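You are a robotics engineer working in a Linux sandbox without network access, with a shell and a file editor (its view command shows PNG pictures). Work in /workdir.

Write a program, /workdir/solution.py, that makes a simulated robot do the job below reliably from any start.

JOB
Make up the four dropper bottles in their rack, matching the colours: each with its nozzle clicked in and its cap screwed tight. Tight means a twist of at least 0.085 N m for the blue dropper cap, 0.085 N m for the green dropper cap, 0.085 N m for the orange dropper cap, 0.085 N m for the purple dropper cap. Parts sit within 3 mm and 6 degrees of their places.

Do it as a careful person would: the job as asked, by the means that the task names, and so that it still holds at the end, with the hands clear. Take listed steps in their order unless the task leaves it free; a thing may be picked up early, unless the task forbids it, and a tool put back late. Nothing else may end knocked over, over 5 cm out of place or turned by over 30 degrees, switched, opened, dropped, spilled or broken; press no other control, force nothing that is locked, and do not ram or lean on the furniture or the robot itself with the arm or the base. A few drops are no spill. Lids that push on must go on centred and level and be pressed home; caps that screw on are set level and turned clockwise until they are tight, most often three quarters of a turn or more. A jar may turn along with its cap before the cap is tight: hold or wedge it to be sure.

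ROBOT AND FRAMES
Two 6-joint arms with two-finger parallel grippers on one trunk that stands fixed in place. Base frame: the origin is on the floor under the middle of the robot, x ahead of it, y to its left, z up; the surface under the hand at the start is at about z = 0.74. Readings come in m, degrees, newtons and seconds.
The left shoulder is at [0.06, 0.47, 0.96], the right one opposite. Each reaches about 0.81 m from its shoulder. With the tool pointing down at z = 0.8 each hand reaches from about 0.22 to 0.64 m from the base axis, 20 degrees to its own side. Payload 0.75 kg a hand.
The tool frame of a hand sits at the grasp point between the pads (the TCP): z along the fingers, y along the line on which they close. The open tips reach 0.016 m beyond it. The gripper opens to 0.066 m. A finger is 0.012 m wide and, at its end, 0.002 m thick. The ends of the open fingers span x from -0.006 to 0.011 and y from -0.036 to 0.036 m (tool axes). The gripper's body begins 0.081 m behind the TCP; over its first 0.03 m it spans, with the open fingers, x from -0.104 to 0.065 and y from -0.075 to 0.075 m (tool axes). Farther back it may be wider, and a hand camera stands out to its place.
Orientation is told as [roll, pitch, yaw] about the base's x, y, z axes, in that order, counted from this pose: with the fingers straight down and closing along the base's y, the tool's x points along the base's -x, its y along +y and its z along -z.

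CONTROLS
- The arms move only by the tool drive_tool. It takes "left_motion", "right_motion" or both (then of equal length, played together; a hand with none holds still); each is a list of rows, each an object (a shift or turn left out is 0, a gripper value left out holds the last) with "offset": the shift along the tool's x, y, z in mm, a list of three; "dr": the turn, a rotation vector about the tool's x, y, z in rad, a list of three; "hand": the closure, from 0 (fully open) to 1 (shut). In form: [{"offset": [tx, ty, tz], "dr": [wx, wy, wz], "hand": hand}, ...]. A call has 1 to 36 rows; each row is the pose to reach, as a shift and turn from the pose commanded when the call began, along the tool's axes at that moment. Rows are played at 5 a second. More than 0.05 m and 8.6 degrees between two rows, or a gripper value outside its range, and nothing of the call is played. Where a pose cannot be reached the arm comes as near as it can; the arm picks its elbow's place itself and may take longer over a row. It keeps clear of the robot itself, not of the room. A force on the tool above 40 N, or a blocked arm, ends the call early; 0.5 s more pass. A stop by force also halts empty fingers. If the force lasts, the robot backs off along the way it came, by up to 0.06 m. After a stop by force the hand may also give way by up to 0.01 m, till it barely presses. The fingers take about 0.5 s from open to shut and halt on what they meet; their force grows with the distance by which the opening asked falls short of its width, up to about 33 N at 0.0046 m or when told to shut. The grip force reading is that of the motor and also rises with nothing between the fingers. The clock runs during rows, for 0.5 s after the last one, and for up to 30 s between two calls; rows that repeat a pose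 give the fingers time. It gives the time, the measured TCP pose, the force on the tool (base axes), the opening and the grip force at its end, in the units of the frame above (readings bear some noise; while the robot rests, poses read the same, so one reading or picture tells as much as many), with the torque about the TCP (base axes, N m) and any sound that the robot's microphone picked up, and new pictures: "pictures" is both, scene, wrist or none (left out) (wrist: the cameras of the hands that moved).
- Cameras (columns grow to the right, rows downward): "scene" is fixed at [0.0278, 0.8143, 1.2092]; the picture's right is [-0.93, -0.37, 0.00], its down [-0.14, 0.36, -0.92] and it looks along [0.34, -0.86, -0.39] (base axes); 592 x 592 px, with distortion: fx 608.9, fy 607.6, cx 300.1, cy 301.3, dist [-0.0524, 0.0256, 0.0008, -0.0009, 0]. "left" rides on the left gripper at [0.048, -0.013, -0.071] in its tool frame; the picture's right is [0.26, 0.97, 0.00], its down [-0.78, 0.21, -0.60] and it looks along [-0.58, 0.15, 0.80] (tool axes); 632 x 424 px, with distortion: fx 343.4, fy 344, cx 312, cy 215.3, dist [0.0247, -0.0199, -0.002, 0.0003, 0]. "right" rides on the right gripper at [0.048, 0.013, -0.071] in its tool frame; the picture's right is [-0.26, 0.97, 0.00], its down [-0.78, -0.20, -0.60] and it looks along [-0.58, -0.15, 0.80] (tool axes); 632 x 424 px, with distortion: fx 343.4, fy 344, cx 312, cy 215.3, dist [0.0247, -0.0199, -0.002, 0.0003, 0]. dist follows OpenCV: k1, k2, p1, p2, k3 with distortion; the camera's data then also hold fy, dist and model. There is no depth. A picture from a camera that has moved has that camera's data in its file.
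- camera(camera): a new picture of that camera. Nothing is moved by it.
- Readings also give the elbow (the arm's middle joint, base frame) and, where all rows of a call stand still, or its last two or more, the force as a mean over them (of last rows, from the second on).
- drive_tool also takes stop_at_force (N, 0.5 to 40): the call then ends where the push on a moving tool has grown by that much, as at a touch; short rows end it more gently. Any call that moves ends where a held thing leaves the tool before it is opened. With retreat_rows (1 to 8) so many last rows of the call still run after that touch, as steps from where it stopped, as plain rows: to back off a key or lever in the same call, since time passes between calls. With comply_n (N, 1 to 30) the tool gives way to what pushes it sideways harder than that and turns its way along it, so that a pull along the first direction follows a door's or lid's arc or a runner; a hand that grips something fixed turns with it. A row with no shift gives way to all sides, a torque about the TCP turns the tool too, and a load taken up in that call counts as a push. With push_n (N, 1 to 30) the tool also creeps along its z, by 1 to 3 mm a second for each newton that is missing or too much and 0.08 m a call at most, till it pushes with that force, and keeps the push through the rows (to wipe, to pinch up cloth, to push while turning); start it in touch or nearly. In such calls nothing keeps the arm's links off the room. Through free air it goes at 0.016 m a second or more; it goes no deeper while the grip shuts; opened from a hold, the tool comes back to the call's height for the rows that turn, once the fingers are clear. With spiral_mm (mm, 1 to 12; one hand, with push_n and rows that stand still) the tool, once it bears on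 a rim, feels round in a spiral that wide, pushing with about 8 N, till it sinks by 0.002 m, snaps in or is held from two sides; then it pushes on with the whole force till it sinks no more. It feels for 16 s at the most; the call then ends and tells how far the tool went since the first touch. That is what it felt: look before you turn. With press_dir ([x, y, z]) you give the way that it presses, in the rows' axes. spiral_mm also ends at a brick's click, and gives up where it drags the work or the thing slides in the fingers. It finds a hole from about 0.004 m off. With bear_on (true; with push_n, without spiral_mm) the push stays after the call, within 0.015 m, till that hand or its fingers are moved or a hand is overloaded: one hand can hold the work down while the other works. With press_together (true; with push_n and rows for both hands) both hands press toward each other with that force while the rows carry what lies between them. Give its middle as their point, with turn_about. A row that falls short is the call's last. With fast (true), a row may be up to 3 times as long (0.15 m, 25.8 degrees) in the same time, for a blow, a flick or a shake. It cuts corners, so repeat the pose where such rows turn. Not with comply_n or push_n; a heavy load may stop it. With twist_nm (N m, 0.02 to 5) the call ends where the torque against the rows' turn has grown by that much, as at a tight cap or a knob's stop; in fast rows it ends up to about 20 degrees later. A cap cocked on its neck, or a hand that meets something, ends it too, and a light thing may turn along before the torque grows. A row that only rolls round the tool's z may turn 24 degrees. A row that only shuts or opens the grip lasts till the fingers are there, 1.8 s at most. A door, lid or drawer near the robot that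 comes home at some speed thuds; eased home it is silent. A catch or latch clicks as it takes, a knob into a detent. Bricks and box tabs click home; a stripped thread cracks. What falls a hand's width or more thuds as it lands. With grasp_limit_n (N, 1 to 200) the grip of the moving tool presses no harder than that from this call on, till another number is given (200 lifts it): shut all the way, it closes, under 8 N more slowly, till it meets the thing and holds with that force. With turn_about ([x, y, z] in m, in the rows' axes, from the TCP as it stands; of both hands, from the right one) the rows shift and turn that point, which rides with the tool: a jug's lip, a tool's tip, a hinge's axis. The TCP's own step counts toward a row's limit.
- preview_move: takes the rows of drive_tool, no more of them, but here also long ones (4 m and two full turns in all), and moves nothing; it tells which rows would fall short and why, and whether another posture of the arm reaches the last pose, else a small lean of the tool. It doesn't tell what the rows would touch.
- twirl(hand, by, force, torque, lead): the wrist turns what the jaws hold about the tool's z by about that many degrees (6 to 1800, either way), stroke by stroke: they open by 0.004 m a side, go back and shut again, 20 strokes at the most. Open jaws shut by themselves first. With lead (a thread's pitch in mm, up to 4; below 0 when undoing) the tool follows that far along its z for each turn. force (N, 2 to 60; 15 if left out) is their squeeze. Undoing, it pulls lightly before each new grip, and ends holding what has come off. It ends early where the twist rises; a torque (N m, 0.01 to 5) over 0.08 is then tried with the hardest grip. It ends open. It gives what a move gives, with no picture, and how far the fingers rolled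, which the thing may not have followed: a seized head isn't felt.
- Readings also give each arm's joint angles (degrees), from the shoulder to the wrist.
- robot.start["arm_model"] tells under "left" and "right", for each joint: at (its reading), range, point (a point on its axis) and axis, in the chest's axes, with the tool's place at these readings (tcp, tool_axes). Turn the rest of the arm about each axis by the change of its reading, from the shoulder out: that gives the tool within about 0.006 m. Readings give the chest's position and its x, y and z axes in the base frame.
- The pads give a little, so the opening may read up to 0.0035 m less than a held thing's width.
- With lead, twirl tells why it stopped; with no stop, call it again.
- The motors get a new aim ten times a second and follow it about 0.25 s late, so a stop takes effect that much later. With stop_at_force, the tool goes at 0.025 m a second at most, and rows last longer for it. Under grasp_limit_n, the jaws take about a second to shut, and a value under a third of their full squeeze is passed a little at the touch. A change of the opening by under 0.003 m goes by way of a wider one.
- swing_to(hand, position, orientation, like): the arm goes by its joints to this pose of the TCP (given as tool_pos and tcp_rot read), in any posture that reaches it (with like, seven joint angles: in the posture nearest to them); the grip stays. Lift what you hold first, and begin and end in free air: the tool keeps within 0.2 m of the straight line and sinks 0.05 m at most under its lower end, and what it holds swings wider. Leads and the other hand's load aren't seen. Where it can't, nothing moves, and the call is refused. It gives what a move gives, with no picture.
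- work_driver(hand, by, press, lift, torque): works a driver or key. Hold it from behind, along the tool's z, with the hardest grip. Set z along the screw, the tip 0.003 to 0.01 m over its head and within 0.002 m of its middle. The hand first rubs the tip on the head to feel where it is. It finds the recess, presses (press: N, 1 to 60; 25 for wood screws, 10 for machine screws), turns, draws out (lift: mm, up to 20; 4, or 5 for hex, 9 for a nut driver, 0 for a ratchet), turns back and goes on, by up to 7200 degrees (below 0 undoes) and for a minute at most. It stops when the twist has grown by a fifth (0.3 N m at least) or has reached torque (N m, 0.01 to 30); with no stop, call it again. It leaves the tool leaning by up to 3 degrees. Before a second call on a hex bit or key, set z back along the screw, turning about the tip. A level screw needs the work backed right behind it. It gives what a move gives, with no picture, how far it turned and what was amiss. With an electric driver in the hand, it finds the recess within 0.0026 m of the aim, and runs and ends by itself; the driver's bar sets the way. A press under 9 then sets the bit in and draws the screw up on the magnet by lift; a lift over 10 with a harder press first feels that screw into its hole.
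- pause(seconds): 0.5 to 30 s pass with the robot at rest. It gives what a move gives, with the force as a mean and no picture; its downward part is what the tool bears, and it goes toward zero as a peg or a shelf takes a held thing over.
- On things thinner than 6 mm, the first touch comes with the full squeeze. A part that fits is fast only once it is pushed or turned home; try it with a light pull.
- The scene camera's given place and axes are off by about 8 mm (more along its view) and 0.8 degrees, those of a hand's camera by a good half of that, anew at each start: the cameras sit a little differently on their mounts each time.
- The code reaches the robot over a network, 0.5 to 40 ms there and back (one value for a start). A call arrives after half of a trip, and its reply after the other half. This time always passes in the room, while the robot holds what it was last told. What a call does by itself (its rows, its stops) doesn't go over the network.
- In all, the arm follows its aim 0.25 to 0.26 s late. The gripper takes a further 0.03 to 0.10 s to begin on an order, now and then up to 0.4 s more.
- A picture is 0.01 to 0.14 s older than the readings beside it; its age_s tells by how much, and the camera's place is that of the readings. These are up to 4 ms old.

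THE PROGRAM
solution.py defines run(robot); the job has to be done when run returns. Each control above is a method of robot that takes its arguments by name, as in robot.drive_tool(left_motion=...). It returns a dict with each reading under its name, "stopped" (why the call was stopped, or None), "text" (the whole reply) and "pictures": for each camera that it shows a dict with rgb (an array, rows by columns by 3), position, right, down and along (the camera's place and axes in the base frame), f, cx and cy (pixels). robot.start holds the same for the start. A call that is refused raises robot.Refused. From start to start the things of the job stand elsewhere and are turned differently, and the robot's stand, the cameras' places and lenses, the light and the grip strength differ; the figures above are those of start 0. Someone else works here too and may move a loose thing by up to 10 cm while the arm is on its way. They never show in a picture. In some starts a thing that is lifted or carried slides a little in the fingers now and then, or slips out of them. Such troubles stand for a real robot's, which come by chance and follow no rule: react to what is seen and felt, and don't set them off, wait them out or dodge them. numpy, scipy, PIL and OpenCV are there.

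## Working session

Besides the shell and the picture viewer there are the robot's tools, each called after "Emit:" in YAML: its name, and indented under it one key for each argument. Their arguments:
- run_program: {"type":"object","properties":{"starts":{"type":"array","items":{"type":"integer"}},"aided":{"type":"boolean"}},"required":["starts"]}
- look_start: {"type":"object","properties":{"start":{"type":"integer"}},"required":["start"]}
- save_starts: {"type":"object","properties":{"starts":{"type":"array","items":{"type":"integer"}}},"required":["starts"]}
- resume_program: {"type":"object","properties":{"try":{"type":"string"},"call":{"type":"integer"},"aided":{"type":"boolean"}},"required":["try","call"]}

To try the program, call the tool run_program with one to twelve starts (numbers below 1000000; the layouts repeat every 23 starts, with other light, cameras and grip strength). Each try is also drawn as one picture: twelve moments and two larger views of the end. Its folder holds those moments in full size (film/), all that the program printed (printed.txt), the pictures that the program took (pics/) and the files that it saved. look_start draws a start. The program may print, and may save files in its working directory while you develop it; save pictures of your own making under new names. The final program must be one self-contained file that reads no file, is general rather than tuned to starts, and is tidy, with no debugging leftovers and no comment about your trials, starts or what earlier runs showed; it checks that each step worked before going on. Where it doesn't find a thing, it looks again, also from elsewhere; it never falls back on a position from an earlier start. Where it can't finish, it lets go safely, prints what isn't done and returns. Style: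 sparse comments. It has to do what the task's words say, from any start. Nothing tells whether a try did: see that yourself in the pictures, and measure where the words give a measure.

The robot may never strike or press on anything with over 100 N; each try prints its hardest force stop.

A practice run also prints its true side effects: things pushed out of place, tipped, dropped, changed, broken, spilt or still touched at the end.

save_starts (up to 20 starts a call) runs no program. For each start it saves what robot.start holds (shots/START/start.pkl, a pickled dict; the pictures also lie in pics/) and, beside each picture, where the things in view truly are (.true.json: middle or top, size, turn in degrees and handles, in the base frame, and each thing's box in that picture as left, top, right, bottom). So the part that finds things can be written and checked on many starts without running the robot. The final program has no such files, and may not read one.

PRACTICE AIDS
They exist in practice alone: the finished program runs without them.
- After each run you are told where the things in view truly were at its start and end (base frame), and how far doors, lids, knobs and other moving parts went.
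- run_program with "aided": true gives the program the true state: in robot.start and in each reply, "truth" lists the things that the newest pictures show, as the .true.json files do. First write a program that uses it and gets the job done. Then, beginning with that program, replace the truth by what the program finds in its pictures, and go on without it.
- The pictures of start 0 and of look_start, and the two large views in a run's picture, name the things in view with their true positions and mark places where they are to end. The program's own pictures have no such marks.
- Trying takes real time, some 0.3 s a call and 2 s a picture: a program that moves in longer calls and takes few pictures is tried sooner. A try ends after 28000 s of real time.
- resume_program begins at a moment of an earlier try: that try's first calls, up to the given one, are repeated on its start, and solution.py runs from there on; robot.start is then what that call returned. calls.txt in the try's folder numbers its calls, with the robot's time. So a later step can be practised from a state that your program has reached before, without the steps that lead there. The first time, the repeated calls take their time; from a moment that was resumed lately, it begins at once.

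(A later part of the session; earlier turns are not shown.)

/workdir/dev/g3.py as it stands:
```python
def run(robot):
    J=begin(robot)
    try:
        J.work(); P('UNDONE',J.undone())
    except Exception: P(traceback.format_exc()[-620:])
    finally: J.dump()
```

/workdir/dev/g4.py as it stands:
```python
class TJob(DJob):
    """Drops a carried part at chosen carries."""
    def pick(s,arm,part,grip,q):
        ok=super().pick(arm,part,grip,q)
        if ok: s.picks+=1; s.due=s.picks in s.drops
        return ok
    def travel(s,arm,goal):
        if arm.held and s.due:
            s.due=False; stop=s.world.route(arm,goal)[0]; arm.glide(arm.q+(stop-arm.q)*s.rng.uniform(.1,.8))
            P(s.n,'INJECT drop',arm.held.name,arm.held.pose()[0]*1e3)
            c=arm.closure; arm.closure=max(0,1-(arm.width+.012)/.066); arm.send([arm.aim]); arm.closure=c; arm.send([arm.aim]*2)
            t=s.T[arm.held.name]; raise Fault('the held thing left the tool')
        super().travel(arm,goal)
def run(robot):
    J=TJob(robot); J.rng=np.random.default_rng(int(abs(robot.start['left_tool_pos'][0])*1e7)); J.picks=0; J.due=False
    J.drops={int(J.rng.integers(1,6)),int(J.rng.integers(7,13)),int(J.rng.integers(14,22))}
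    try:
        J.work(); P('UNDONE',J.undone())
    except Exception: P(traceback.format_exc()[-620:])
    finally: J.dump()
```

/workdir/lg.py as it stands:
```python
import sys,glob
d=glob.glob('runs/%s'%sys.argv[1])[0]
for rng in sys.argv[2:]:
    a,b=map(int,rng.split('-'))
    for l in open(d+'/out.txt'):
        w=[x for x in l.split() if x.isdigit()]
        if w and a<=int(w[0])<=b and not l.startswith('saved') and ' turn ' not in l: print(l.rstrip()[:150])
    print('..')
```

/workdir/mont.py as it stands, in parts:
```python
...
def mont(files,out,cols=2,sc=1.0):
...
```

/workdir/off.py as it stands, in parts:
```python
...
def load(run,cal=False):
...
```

```bash
cd /workdir && python lg.py 037_start10 387-1063 | grep -v 'felt\|press\|snap' | cut -c1-125; tail -12 runs/037_start10/out.txt | cut -c1-150;  python lg.py 037_start11 114-143| cut -c1-135
```

```text
387 home purple bottle [547.8 -50.9 780.8] 0.71 err [-6.2  3.1  0.8] t0 y73
-- 387 purple nozzle clock 0 real 687
391 hover blue nozzle [ 597.4 -305.1  751.3] 0.92 err [-3.6  3.9 -0.7] t0 y12
397 gripped blue nozzle  0.0  r loc [ 3.1  0.  16.3] lean 24/-0 w 9.7 F 1
   ! 400 swing_to stopped (right hand): the held thing left the tool; the commanded pose is now the measured one thud
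400 FAULT the right arm stopped: stopped (right hand): the held thing left the tool; the commanded pose is now the measured o
425 stock blue bottle [415.   60.7 779.7] 0.83 err [-5.   3.7 -0.3] t0 y-39
425 stock green bottle [459.5  24.  779.6] 0.70 err [-5.5  3.  -0.4] t0 y-103
425 stock orange bottle [504.4 -13.  779.8] 0.73 err [-5.6  4.  -0.2] t0 y93
425 stock purple bottle [549.8 -50.  779.9] 0.55 err [-4.2  4.  -0.1] t0 y73
425 stock blue nozzle [415.3  60.6 823.5] 0.00 err [   0.3 -381.4   72.5] t101 y-101
-- 425 blue nozzle clock 0 real 739
431 hover green nozzle [ 591.7 -120.9  751.4] 0.92 err [-4.3  4.1 -0.6] t0 y3
439 gripped green nozzle  0.0  r loc [ 2.7 -0.  15.9] lean 29/0 w 9.8 F -0
445 held green nozzle [477.9  23.6 845.2] 0.62 err [-6.1  3.6 -0.8] t6 y55 r loc [ 2.6  0.8 15.6] lean 24/-2 w 9.8 F 3
445 home green bottle [458.5  23.4 780.3] 0.87 err [-6.5  2.4  0.3] t0 y-103
468 home green bottle [459.5  23.8 779.3] 0.74 err [-5.5  3.8 -0.7] t0 y-103
-- 468 green nozzle clock 0 real 814
489 hover blue nozzle [407.4 443.4 750.2] 0.87 err [-7.6  1.4 -0.8] t101 y-101
498 gripped blue nozzle  0.0  l loc [-0.9  0.   8.8] lean -115/-0 w 11.2 F -0
502 held blue nozzle [453.6 358.6 774.4] 0.77 err [-6.4  1.6 -1.6] t95 y-93 l loc [-2.6 -0.6  8.7] lean -110/0 w 11.2 F 2
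-- 512 blue nozzle clock 553 real 875
518 hover blue nozzle [435.  378.9 749.4] 0.87 err [-8.   3.9 -1.6] t101 y-100
526 gripped blue nozzle  0.0  l loc [ 2.1  0.  12.9] lean 63/-0 w 13.0 F 2
   !! 527 swing_to Refusal('a move was refused: it found no way there; nothing moved')
529 INJECT drop blue nozzle [444.3 391.6 788.6]
531 FAULT the held thing left the tool @ travel < bring < set_down < fetch < attempt
555 stock blue bottle [414.7  60.4 779.7] 0.76 err [-5.3  3.4 -0.3] t0 y-39
555 stock green bottle [460.   24.  779.5] 0.81 err [-5.   4.  -0.5] t0 y-103
555 stock orange bottle [504.2 -12.9 779.7] 0.82 err [-5.8  4.1 -0.3] t0 y93
555 stock purple bottle [549.1 -49.5 780.9] 0.44 err [-4.9  4.5  0.9] t0 y73
555 stock blue nozzle [415.1  60.5 823.5] 0.00 err [ -30.9 -343.5   67.5] t180 y-155
-- 555 blue nozzle clock 0 real 930
601 hover purple bottle [ 419.3 -201.9  776.5] 0.14 err [-134.7 -147.9   -3.5] t0 y73
-- 601 purple bottle clock 0 real 990
799 hover purple bottle [546.9 -17.4 796. ] 0.00 err [-7.1 36.6 16. ] t0 y73
-- 799 purple bottle clock 0 real 1260
841 hover purple bottle [ 406.1 -227.9  762.2] 0.09 err [-147.9 -173.9  -17.8] t0 y73
-- 841 purple bottle clock 0 real 1314
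972 hover purple bottle [ 419.4 -202.   776.3] 0.16 err [-134.6 -148.    -3.7] t0 y73
-- 972 purple bottle clock 0 real 1477
calls 1063 pics 188 clock 0 real 1584 cpu 66
..
-- 972 purple bottle clock 0 real 1477
e "solution.py", line 917, in search
    tries = [fit_resting(part, near[:4], np.r_[spot[:2], floor + part.depth(axis)], axis, rough=True)
             ~~~~~~~~~~~^^^^^^^^^^^^^^^^^^^^^^^^^^^^^^^^^^^^^^^^^^^^^^^^^^^^^^^^^^^^^^^^^^^^^^^^^^^^^
  File "solution.py", line 876, in fit_resting
    return part.converge(views, p, axis, spread, axes, (.008, .005, .002))
           ~~~~~~~~~~~~~^^^^^^^^^^^^^^^^^^^^^^^^^^^^^^^^^^^^^^^^^^^^^^^^^^
  File "solution.py", line 771, in converge
    trust = np.concatenate([np.full(len(r), min(1, 25 / (len(r) + 1))) for r in rows])
ValueError: need at least one array to concatenate

calls 1063 pics 188 clock 0 real 1584 cpu 66
-- 114 survey rms 0.20 lost [] err [] odd [('green nozzle', array([-0.3,  0.9, -0.2]))]
119 hover green cap [338.  -18.6 757.4] 0.91 err [-1.   3.4 -0.6] t0 y59
124 gripped green cap  0.0  l loc [-1.3 -0.   3.9] lean 6/0 w 20.8 F 1
128 held green cap [348.4  31.  795.5] 0.59 err [-1.6  3.  -0.5] t0 y63 l loc [-1.6  0.5  3.7] lean 6/1 w 20.8 F -5
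-- 142 green nozzle clock 161 real 284
142 FAULT no way to take hold of a part @ fetch < attempt
..
```

```bash
cd /workdir && python lg.py 037_start16 496-830 1432-1487 | grep -v 'press\|snap\|stock [bgo]' | cut -c1-125; python - <<'E'
from off import *
from mont import mont
ims=[]
for run,ns in (('037_start10',(555,552,549,546)),('037_start16',(520,525))):
    D=pickle.load(open('runs/%s/data.pkl'%run,'rb'))
    for n in ns: ims.append(min(D['pics'],key=lambda p:abs(p[0]-n))[2]['rgb'][...,::-1].copy())
mont(ims,'v/m.png',3,0.8)
E
```

```text
496 INJECT drop purple cap [501.2 -21.3 836.7]
498 FAULT the held thing left the tool @ travel < bring < approach < insert < seat_cap
520 stock purple bottle [587.6  40.6 779.9] 0.58 err [ 1.6  1.6 -0.1] t0 y115
520 stock purple cap [594.2  43.9 830.5] 0.15 err [55.2 49.9 79.5] t97 y-47
-- 520 purple cap clock 0 real 874
526 hover purple cap [540.1  -3.8 750.4] 0.85 err [ 1.1  2.2 -0.6] t97 y-47
526 FAULT out of reach of the right arm @ through < line < move < settle < close_on
544 stock purple bottle [587.5  40.6 779.7] 0.59 err [ 1.5  1.6 -0.3] t0 y115
-- 544 purple cap clock 0 real 917
550 hover green cap [508.2 -98.4 757.2] 0.91 err [ 2.2  1.6 -0.8] t0 y47
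554 gripped green cap  0.0  r loc [-3.9  0.   6. ] lean 40/-0 w 20.8 F 0
560 held green cap [458.5  82.8 868. ] 0.51 err [ 2.5  2.8 -1. ] t1 y89 r loc [-4.5 -0.4  7.2] lean 40/1 w 20.7 F 3
560 home green bottle [473.4  66.5 780.8] 0.92 err [-0.6 -0.5  0.8] t0 y-124
564 felt green cap [473.7  65.9 833.1] 11.4 err [ 2.7  3.9 -0.9] t2 y89 rel [-2. -2.] bt2 F 6
576 felt green cap [472.9  66.2 833.4] 11.6 err [ 1.9  3.2 -0.6] t3 y89 rel [-1. -2.] bt2 F 6
588 felt green cap [472.6  65.7 833.5] 11.7 err [ 2.6  3.7 -0.5] t1 y89 rel [-2. -2.] bt3 F 6
595 felt green cap [474.2  64.8 833.6] 11.9 err [ 2.2  3.8 -0.4] t2 y89 rel [-1. -3.] bt3 F 5
607 felt green cap [472.4  64.6 833.7] 12.0 err [ 2.4  3.6 -1.3] t1 y90 rel [-2. -2.] bt4 F 6
614 felt green cap [475.1  67.1 833.2] 11.5 err [ 2.1  4.1 -0.8] t2 y90 rel [-1. -3.] bt1 F 6
618 held green cap [455.4  78.6 869. ] 0.47 err [ 2.4  2.6 -1. ] t2 y89 r loc [-4.9 -0.2  7.6] lean 40/1 w 20.8 F -5
618 home green bottle [473.6  67.5 780.8] 0.89 err [-0.4  0.5  0.8] t0 y-124
630 felt green cap [473.2  66.3 833.1] 11.4 err [ 2.2  4.3 -0.9] t2 y88 rel [-2. -3.] bt3 F 6
641 felt green cap [472.2  66.4 833.3] 11.5 err [ 2.2  4.4 -0.7] t1 y89 rel [-2. -2.] bt3 F 4
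647 felt green cap [473.9  67.9 832.7] 11.0 err [ 2.9  3.9 -1.3] t1 y89 rel [-2. -2.] bt2 F 6
657 felt green cap [475.3  66.7 832.6] 10.9 err [ 2.3  3.7 -1.4] t1 y89 rel [-1. -2.] bt2 F 8
669 felt green cap [474.3  70.4 832.7] 10.9 err [ 2.3  4.4 -1.3] t2 y89 rel [-2. -1.] bt0 F 6
674 felt green cap [472.6  66.2 833.2] 11.5 err [ 2.6  4.2 -0.8] t2 y89 rel [-2. -2.] bt3 F 7
678 held green cap [456.7  80.3 868.7] 0.50 err [ 2.7  3.3 -1.3] t2 y89 r loc [-5.2 -0.2  7.6] lean 40/2 w 20.8 F -4
678 home green bottle [473.5  68.  780.3] 0.92 err [-0.5  1.   0.3] t0 y-124
687 felt green cap [474.1  68.3 832.8] 11.5 err [ 3.1  4.3 -1.2] t2 y88 rel [-1. -3.] bt2 F 8
695 felt green cap [474.5  65.9 832.9] 11.6 err [ 2.5  3.9 -1.1] t2 y89 rel [-1. -2.] bt2 F 6
701 felt green cap [475.7  69.3 832.6] 11.2 err [ 2.7  4.3 -1.4] t2 y88 rel [-2. -2.] bt0 F 9
713 felt green cap [472.4  68.1 833. ] 11.7 err [ 2.4  4.1 -1. ] t2 y88 rel [-2. -2.] bt2 F 6
719 felt green cap [472.9  65.8 833.2] 11.8 err [ 2.9  3.8 -0.8] t3 y88 rel [-2. -2.] bt3 F 7
731 felt green cap [472.2  67.2 824.5] 3.2 err [ 2.2  4.2 -1.5] t2 y88 rel [1. 0.] bt6 F 5
827 home green bottle [473.8  66.3 781.1] 0.78 err [-0.2  0.3  1.1] t0 y119
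-- 827 green cap clock 0 real 1519
..
1432 home orange bottle [531.5  53.3 779.6] 0.81 err [ 0.5  1.3 -0.4] t0 y125
-- 1432 orange bottle clock 0 real 2667
1432 FAULT no way to take hold of a part @ fetch < attempt
1453 stock purple bottle [587.9  40.4 779.2] 0.43 err [ 1.9  1.4 -0.8] t0 y115
-- 1453 purple cap clock 0 real 2703
1469 FAULT no way to take hold of a part @ fetch < attempt
-- 1487 purple bottle clock 0 real 2769
1487 FAULT no way to take hold of a part @ fetch < attempt
..
```

View /workdir/v/m.png

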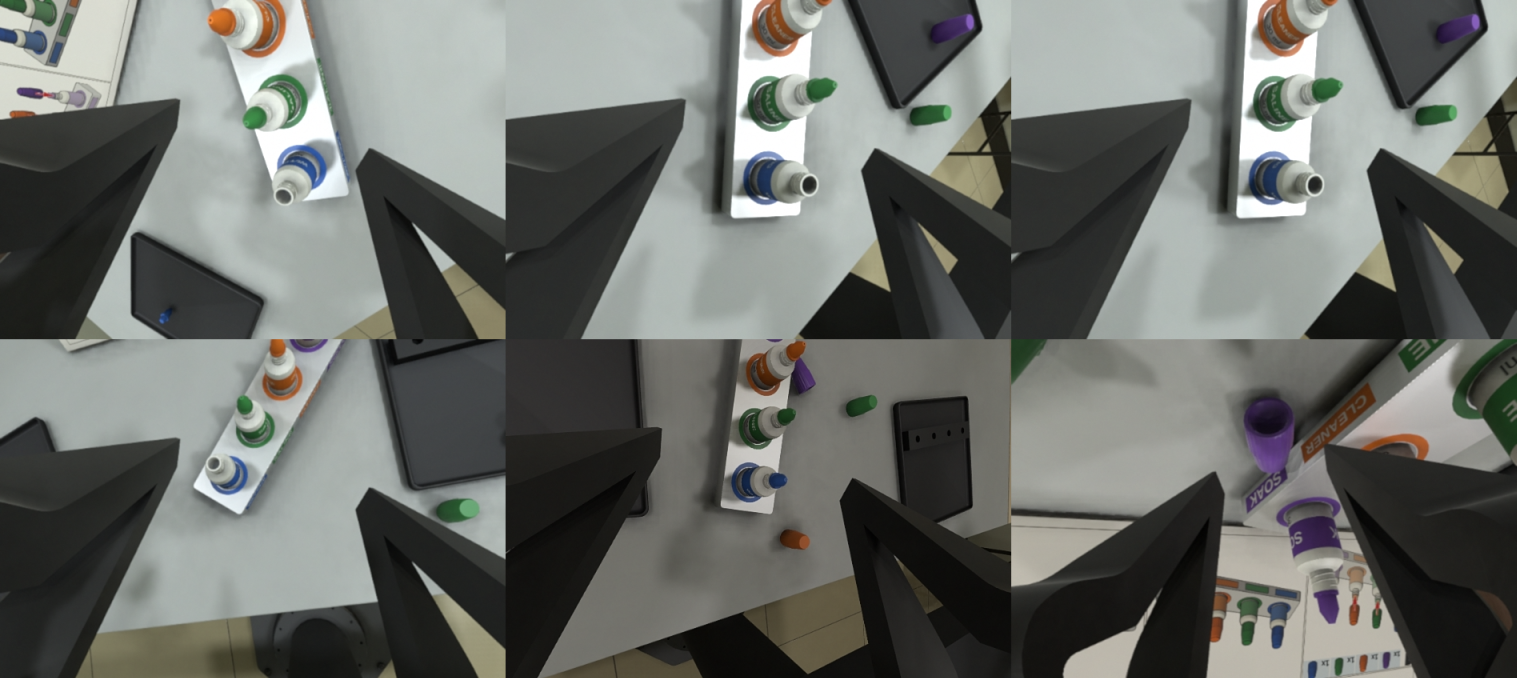

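```bash
cd /workdir; ls; wc -l src/*.py dev/dbg.py dev/g3.py dev/g4.py; cat mk.sh ed.py
```

```text
__pycache__
b0.py
cal1.py
cal2.py
cal3.py
carve.py
cl.py
dev
ed.py
fr1.py
ims.py
lg.py
mk.sh
mont.py
o.sh
off.py
old
out.txt
pic.py
pics
plotl.py
resume.txt
runs
shots
sm.py
solution.py
src
start0
t1.py
t10.py
t11.py
t12.py
t13.py
t14.py
t15.py
t16.py
t17.py
t18.py
t19.py
t2.py
t20.py
t21.py
t22.py
t23.py
t24.py
t25.py
t26.py
t27.py
t28.py
t29.py
t3.py
t30.py
t31.py
t32.py
t33.py
t34.py
t35.py
t36.py
t37.py
t38.py
t39.py
t4.py
t40.py
t41.py
t42.py
t43.py
t44.py
t45.py
t46.py
t47.py
t48.py
t5.py
t6.py
t7.py
t8.py
t9.py
tab.py
v
  120 src/a_kin.py
  233 src/b_arm.py
   61 src/c_hand.py
  112 src/d_view.py
  123 src/e_rack.py
  133 src/f_part.py
  147 src/g_find.py
  114 src/h_world.py
  163 src/i_plan.py
  158 src/j_job.py
  440 src/k_work.py
   73 dev/dbg.py
    6 dev/g3.py
   20 dev/g4.py
 1903 total
cat src/*.py dev/dbg.py dev/$1.py > solution.py
def sub(f,a,b):
    f='/workdir/'+(f if '/' in f else 'src/'+f+'.py'); s=open(f).read(); assert s.count(a)==1,(f,a,s.count(a)); open(f,'w').write(s.replace(a,b))
```

```bash
cd /workdir; cat src/a_kin.py src/b_arm.py src/c_hand.py
```

```text
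import collections
import contextlib
import functools
import itertools

import cv2
import numpy as np
from scipy.linalg import block_diag
from scipy.ndimage import map_coordinates
from scipy.optimize import least_squares
from scipy.spatial.transform import Rotation

DEG = np.pi / 180
UP = np.array([0., 0., 1.])
TOOL_DOWN = np.diag([-1., 1., -1.])
FLANGE = np.array([[0., 0., 1.], [0., 1., 0.], [-1., 0., 0.]])
CRANK, UPPER, FORE, HAND = 0.05955, 0.3, 0.3, 0.1997
LOW, HIGH = np.array([-120, -60, 40, -125, -100, -168]) * DEG, np.array([120, 66, 160, 125, 121, 168]) * DEG


def unit(v):
    v = np.asarray(v, float)
    return v / (np.linalg.norm(v) + 1e-12)


def norm(v):
    return float(np.linalg.norm(v))


def rot(v):
    return cv2.Rodrigues(np.asarray(v, float))[0]


def rotvec(R):
    return Rotation.from_matrix(R).as_rotvec()


def rx(a):
    c, s = np.cos(a), np.sin(a)
    return np.array([[1, 0, 0], [0, c, -s], [0, s, c]])


def ry(a):
    c, s = np.cos(a), np.sin(a)
    return np.array([[c, 0, s], [0, 1, 0], [-s, 0, c]])


def rz(a):
    c, s = np.cos(a), np.sin(a)
    return np.array([[c, -s, 0], [s, c, 0], [0, 0, 1]])


def heading(a):
    return np.array([np.cos(a), np.sin(a), 0.])


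def wrap(a):
    return (a + np.pi) % (2 * np.pi) - np.pi


def bearing(v):
    return float(np.arctan2(v[1], v[0]))


def tool(azimuth, tilt=0., spin=0.):
    """Tool axes for fingers that point along an azimuth, tilted up from straight down."""
    return rz(azimuth) @ ry(-tilt) @ rz(spin) @ TOOL_DOWN


def frame(axis):
    """Axes whose z is the given one."""
    return rz(bearing(axis)) @ ry(np.arccos(np.clip(axis[2], -1, 1))) @ rz(-bearing(axis))


def circle(n):
    t = np.arange(n) * 2 * np.pi / n
    return np.c_[np.cos(t), np.sin(t), 0 * t]


class Fault(Exception):
    """A step did not work."""


class Refusal(Fault):
    """The robot would not make a move."""


class Blocked(Fault):
    """Something keeps a hand from where it should be."""


def chain(q):
    """Elbow, wrist, TCP and tool axes, from the shoulder."""
    waist = rz(q[0])
    fore = waist @ ry(q[1] + q[2] - np.pi / 2)
    elbow = waist @ ry(q[1]) @ [CRANK, 0, UPPER]
    wrist = elbow + fore[:, 0] * FORE
    R = fore @ rx(q[3]) @ ry(q[4]) @ rx(q[5]) @ FLANGE
    return elbow, wrist, wrist + R[:, 2] * HAND, R


def unchain(p, R):
    """Joint angles (elbow up, wrist not flipped) for a TCP pose from the shoulder, or None."""
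    w = p - R[:, 2] * HAND
    r, d, upper = np.hypot(w[0], w[1]), norm(w), np.hypot(CRANK, UPPER)
    c = (d * d - upper ** 2 - FORE ** 2) / (2 * upper * FORE)
    if abs(c) >= 1:
        return None
    bend, crank = np.arccos(c), np.arctan2(CRANK, UPPER)
    q0 = np.arctan2(w[1], w[0])
    q1 = np.arctan2(r, w[2]) - np.arctan2(FORE * np.sin(bend), upper + FORE * c) - crank
    q2 = bend + crank
    W = (rz(q0) @ ry(q1 + q2 - np.pi / 2)).T @ R @ FLANGE.T
    return np.array([q0, q1, q2, np.arctan2(W[1, 0], -W[2, 0]), np.arccos(np.clip(W[0, 0], -1, 1)),
                     np.arctan2(W[0, 1], W[0, 2])])


def flip(q):
    return np.array([q[0], q[1], q[2], wrap(q[3] + np.pi), -q[4], wrap(q[5] + np.pi)])



# For each joint: sag and friction, each as a fixed angle and an angle per metre of lever.
LAG = np.array([[0, 0, .08, 0], [.19, 2.68, .06, 1.62], [-.22, .75, .31, .63], [.04, 5.07, .22, 1.57], [-.02, 2.03, .2, 2.46],
                [0, 0, .19, 0]]) * DEG
STIFFNESS = np.array([43., 265., 250., 25., 80., 25.])
LIGHT = np.array([1, 0, 0, 1, 1, 1])


def lag(q, way):
    """How far the motors' aims must lie beyond joints that travel in these directions."""
    heights = np.array([0.6 * c[1][2] + 0.4 * c[2][2] for c in map(chain, q + 1e-5 * np.eye(7, 6))])
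    lever = (heights[:6] - heights[6]) / 1e-5
    return LAG[:, 0] + LAG[:, 1] * lever + way * (LAG[:, 2] + LAG[:, 3] * abs(lever))


class Arm:
    """One arm: calibrated kinematics, and motion that allows for sag and joint friction."""

    def __init__(self, job, name):
        self.job, self.name = job, name
        start = job.robot.start
        model, chest = start['arm_model'][name], np.array(start['chest position'])
        self.side = 1 if name == 'left' else -1
        self.signs = np.array([-self.side, 1, 1, -self.side, 1, -self.side])
        self.shoulder = chest + model['point'][1]
        pic, axes = start['pictures'][name], np.array(model['tool_axes'])
        self.mount_p = axes @ (pic['position'] - chest - model['tcp'])
        self.mount_R = rot(rotvec(axes @ np.c_[pic['right'], pic['down'], pic['along']]))
        self.set_errors(np.zeros(17))
        self.rest = np.array([self.side * 15, -25, 110, 0, 92, 0]) * DEG
        self.read(start)
        self.way, self.trim, self.push = np.zeros((3, 6))
        self.target, self.aim, self.synced = self.q, self.q, False
        self.closure, self.held, self.handle, self.casts = 0., None, None, []

    def set_errors(self, e):
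        """Joint zeros, shift and tilt of the arm's foot, shift and turn of the camera."""
        self.errors, self.zero = e, e[:6]
        self.foot_p, self.foot_R = self.shoulder + e[6:9], rot([e[9], e[10], 0])
        self.cam_p, self.cam_R = self.mount_p + e[11:14], self.mount_R @ rot(e[14:17])

    def joints_at(self, p, R, joints):
        """Joint angles finer than their readings."""
        q = unchain(p - self.shoulder, R)
        q = flip(q) if q is not None and joints[4] < 0 else q
        return q if q is not None and abs(q - joints).max() < DEG else joints

    def read(self, reply):
        n = self.name
        R = Rotation.from_euler('xyz', reply[n + '_tcp_rot'], degrees=True).as_matrix() @ TOOL_DOWN
        joints = np.array(reply[n + '_joint angles'])[[0, 1, 3, 4, 5, 6]] * self.signs * DEG
        self.q = self.joints_at(reply[n + '_tool_pos'], R, joints)
        self.width, self.squeeze = reply[n + '_grip_width'], reply[n + '_finger_force']
        self.force, self.torque = np.array(reply[n + '_contact_force']), np.array(reply[n + '_wrist_torque'])

    def links(self, q):
        elbow, wrist, p, R = chain(q + self.zero)
        F = self.foot_R
        return self.foot_p + F @ elbow, self.foot_p + F @ wrist, self.foot_p + F @ p, F @ R

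    def pose(self, q=None):
        return self.links(self.q if q is None else q)[2:]

    def camera(self, q):
        p, R = self.pose(q)
        return p + R @ self.cam_p, R @ self.cam_R

    def facing(self, p):
        return bearing(p - self.shoulder)

    def solve(self, p, R, near=None, slack=0.):
        """Joint readings for a true pose, clear of limits and singular postures, or None."""
        q = unchain(self.foot_R.T @ (p - self.foot_p), self.foot_R.T @ R)
        if q is None:
            return None
        flipped = abs(q[3]) > np.pi / 2 if near is None else near[4] < 0
        q = (flip(q) if flipped else q) - self.zero
        return q if np.all(q > LOW - slack) and np.all(q < HIGH + slack) and abs(q[4]) > 14 * DEG - slack else None

    def jacobian(self, q):
        p, R = self.pose(q)
        moved = [self.pose(q + 1e-5 * d) for d in np.eye(6)]
        return np.array([np.r_[a - p, rotvec(B @ R.T)] for a, B in moved]).T / 1e-5

    def through(self, poses):
        """Joint path from the present target through poses that lie close together."""
        path = [self.solve(p, R, self.target, 4 * DEG) for p, R in poses]
        if any(q is None for q in path):
            raise Fault('out of reach of the %s arm' % self.name)
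        return path

    def line(self, p, R):
        p0, R0 = self.pose(self.target)
        turn = rotvec(R0.T @ R)
        n = int(max(1, np.ceil(norm(p - p0) / 0.012), np.ceil(norm(turn) / (5 * DEG))))
        return self.through((p0 + (p - p0) * k / n, R0 @ rot(turn * k / n)) for k in range(1, n + 1))

    def swing(self, q):
        """Go by the joints. This also sets the commanded pose afresh; rows count from it."""
        self.way = np.where(abs(q - self.q) > 0.5 * DEG, np.sign(q - self.q), 0)
        self.target, self.aim = q, q + lag(q, self.way)
        self.trim, self.push = np.zeros((2, 6))
        _, _, p, R = chain(self.aim)
        self.synced = False
        reply = self.job.call('swing_to', hand=self.name, position=(p + self.shoulder).tolist(),
                              orientation=Rotation.from_matrix(R @ TOOL_DOWN).as_euler('xyz', degrees=True).tolist(),
                              like=np.insert(self.aim * self.signs / DEG, 2, 0.).tolist())
        if reply['stopped']:
            raise Fault('the %s arm stopped: %s' % (self.name, reply['stopped']))
        self.synced = True

    def glide(self, q, splits=2):
        """Swing, in shorter legs or as rows if the robot refuses."""
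        try:
            self.swing(q)
        except Refusal:
            if not splits:
                return self.follow(np.linspace(self.q, q, 4)[1:])
            self.glide((self.q + q) / 2, splits - 1)
            self.glide(q, splits - 1)

    def send(self, aims, **options):
        """Play motor aims as rows."""
        rows, todo = [self.aim], list(aims) + [aims[-1]]
        while todo:
            (_, _, a, A), (_, _, b, B) = chain(rows[-1]), chain(todo[0])
            if norm(b - a) > 0.04 or norm(rotvec(A.T @ B)) > 8 * DEG:
                todo.insert(0, (rows[-1] + todo[0]) / 2)
            else:
                rows.append(todo.pop(0))
        for first in range(1, len(rows), 36):
            _, _, p0, R0 = chain(self.aim)
            motion = [{'offset': (R0.T @ (p - p0) * 1000).tolist(), 'dr': rotvec(R0.T @ R).tolist(), 'hand': self.closure}
                      for _, _, p, R in map(chain, rows[first:first + 36])]
            reply = self.job.call('drive_tool', **{self.name + '_motion': motion}, **options)
            self.aim = rows[first:first + 36][-1]
            if reply['stopped'] or 'out of reach' in reply['text']:
                self.target, self.synced = self.q, False
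                raise Fault('the %s arm stopped: %s' % (self.name, reply['stopped'] or 'out of reach'))

    def follow(self, path):
        if not self.synced:
            self.swing(self.q)
        aims = []
        for q in path:
            way = np.where(abs(q - self.target) > 0.03 * DEG, np.sign(q - self.target), self.way)
            self.target, self.way, self.trim = q, way, self.trim * (way == self.way)
            aims.append(q + lag(q, way) + self.trim)
        self.push = np.zeros(6)
        self.send(aims)

    def move(self, p, R):
        self.follow(self.line(p, R))

    def press(self, force, poses=()):
        """Bear down from the shoulder, staying or going through poses. Joints at rest are left amid their friction, where they stick."""
        if poses:
            z = self.pose()[0][2]
            level, *path = self.through((np.r_[p[:2], z], R) for p, R in [self.pose(self.target)] + poses)
        else:
            level, *path = [np.r_[self.target[0], self.q[1], self.target[2:]]] * 2
        miss = (level - self.q) * [1, 1, 1, 1, 1, 0]
        self.trim = np.clip(self.trim * self.push.any() + 0.7 * miss * (abs(miss) > 0.05 * DEG), -1.5 * DEG, 1.5 * DEG)
        aims = []
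        for before, q in zip([level] + path, path):
            self.way = np.where(abs(q - before) > 0.04 * DEG, np.sign(q - before), [0, 1, 0, 0, 0, 0])
            self.target, self.push = q, -force * self.jacobian(q)[2] / STIFFNESS
            aims.append(q + lag(q, self.way) + self.trim + self.push)
        self.send(aims)

    def plunge(self, drop, force=3.5):
        """Go down by the shoulder until something bears the tool. Returns whether it did within the drop."""
        top = self.pose()[0][2]
        for _ in range(12):
            before = self.pose()[0][2]
            self.press(force)
            if top - self.pose()[0][2] > drop or before - self.pose()[0][2] < 0.0004:
                break
        return top - self.pose()[0][2] <= drop

    def relax(self):
        """Stop pressing and stay."""
        self.target, self.way, self.trim = self.q, np.zeros(6), np.zeros(6)
        self.follow([self.q])

    def shift(self, by):
        p, R = self.pose(self.target)
        self.move(p + by, R)

    def settle(self, p, R, point, across=0.0005, up=0.0012, tries=8):
        """Move to a pose, and correct it until a point of the tool is in its place. The elbow is too coarse for the last of that."""
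        self.move(p, R)
        goal = self.target
        for k in range(tries + 1):
            a, A = self.pose()
            miss = p + R @ point - a - A @ point
            coarse, high = k < 2 and (norm(miss[:2]) > 0.003 or norm(rotvec(R @ A.T)) > 1.2 * DEG), abs(miss[2]) > up
            if k == tries or self.force[2] > 15 or not coarse and not high and norm(miss[:2]) < across:
                break
            if coarse:
                step = goal - self.q
                step[abs(step) < np.array([.06, .08, .12, .2, .2, .4]) * DEG] = 0
            else:
                J, n = self.jacobian(self.q), 2 + high
                J, ease = (J[:3] + np.cross(J[3:].T, A @ point).T)[:n], np.diag([.1, high, 0, 1, 1, 0])
                step = ease @ J.T @ np.linalg.solve(J @ ease @ J.T + 1e-4 * np.eye(n), miss[:n])
                step[abs(step) < np.array([.02, 0, 0, .04, .04, 0]) * DEG] = 0
            way = np.where(step == 0, self.way * LIGHT, np.sign(step))
            aim = np.where(way == self.way, self.aim + step, self.q + step + lag(self.q, way))
            self.way = way
            self.send([aim])
        self.target, self.trim = self.q, np.clip(self.aim - self.q - lag(self.q, self.way), -0.7 * DEG, 0.7 * DEG)
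        if norm(miss) > 0.006:
            raise Blocked('the %s hand is held up' % self.name)

    def sink(self, drop):
        """Go straight down. Returns whether something stopped the tool."""
        p, R = self.pose(self.target)
        for depth in np.linspace(0, drop, int(drop / 0.003) + 2)[1:]:
            self.move(p - UP * depth, R)
            if depth - (p[2] - self.pose()[0][2]) > 0.004:
                self.relax()
                return True
        return False

    def grip(self, width, force=200):
        """Open to a width, or shut (width 0) with a limited force."""
        if not self.synced:
            self.swing(self.q)
        self.closure = float(np.clip(1 - width / 0.066, 0, 1))
        self.way, self.trim = self.way * LIGHT, self.trim * LIGHT
        self.send([np.where(LIGHT, self.aim, self.q + lag(self.q, 0))] * (1 if width else 3), grasp_limit_n=force)


def block(x0, x1, half_y, z0, z1, *more):
    return [(-1, 0, 0, -x0), (1, 0, 0, x1), (0, 1, 0, half_y), (0, 0, -1, -z0), (0, 0, 1, z1), *more]


class Hand:
    """The hand as convex pieces in tool axes, mirrored in y; each plane is (normal, offset)."""

    def __init__(self, width):
        h = width / 2
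        finger = block(-.027, .027, h + .036, -.07, .016, (0, -1, 0, -h), (0, 1, .4, h + .0084),
                       (1, 0, .3, .0108), (-1, 0, .3, .0108))
        pieces = [finger, block(-.033, .028, .076, -.1, -.066), block(.028, .064, .027, -.092, -.066),
                  block(-.042, .022, .026, -.137, -.09), block(-.114, -.03, .024, -.136, -.094, (.4, 0, 1, -.1356)),
                  block(-.025, .025, .025, -.23, -.137)]
        self.starts = np.cumsum([0] + [len(p) for p in pieces[:-1]])
        planes = np.array(sum(pieces, []), float)
        self.planes = planes / np.linalg.norm(planes[:, :3], axis=1)[:, None]
        corners, skin = [], []
        for planes in np.split(self.planes, self.starts[1:]):
            trios = planes[np.array(list(itertools.combinations(range(len(planes)), 3)))]
            trios = trios[abs(np.linalg.det(trios[:, :, :3])) > 1e-6]
            v = np.linalg.solve(trios[:, :, :3], trios[:, :, 3:])[:, :, 0]
            v = v[(v @ planes[:, :3].T - planes[:, 3]).max(1) < 1e-6]
            v = np.vstack([v, v * [1, -1, 1]])
            corners.append(v)
            on = abs(abs(v * [0, 1, 0]) @ planes[:, :3].T + (v * [1, 0, 1]) @ planes[:, :3].T - planes[:, 3]) < 1e-6
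            for i, j in itertools.combinations(range(len(v)), 2):
                across = v[i, 1] * v[j, 1] < 0
                if (on[i] & on[j]).sum() >= 2 and (not across or len(planes) < 9 and abs(v[i] - v[j])[[0, 2]].max() < 1e-6):
                    skin.append(np.linspace(v[i], v[j], int(norm(v[i] - v[j]) / 0.012) + 2))
        self.corners = np.unique(np.vstack(corners).round(4), axis=0)
        self.skin = np.unique(np.vstack(skin).round(4), axis=0)

    def distance(self, p, R, points):
        local = (points - p) @ R
        local[:, 1] = abs(local[:, 1])
        return np.maximum.reduceat(local @ self.planes[:, :3].T - self.planes[:, 3], self.starts, axis=1).min(1)

    def hides(self, eye, points, margin, held=None):
        """Whether a finger or a held part lies between the camera and each point, all in tool axes."""
        rays = points - eye
        length = np.linalg.norm(rays, axis=1)[:, None]
        along = eye + (rays / length)[:, None] * np.minimum(np.arange(0.02, 0.125, 0.003), length)[:, :, None]
        along[:, :, 1] = abs(along[:, :, 1]) - 0.001 - 0.08 * np.maximum(0, 0.014 - along[:, :, 2])
        planes = self.planes[:self.starts[1]]
        gaps = (along @ planes[:, :3].T - planes[:, 3]).max(2).min(1)
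        if held and held.arm:
            balls = held.balls(-eye, np.eye(3))
            gaps = np.minimum(gaps, (np.linalg.norm(np.cross((rays / length)[:, None], balls[:, :3]), axis=2) - balls[:, 3]).min(1))
        return gaps < margin


@functools.lru_cache(None)
def hand_of(millimetres):
    return Hand(millimetres / 1000)


def hand(width):
    return hand_of(int(round(width * 1000)))
```

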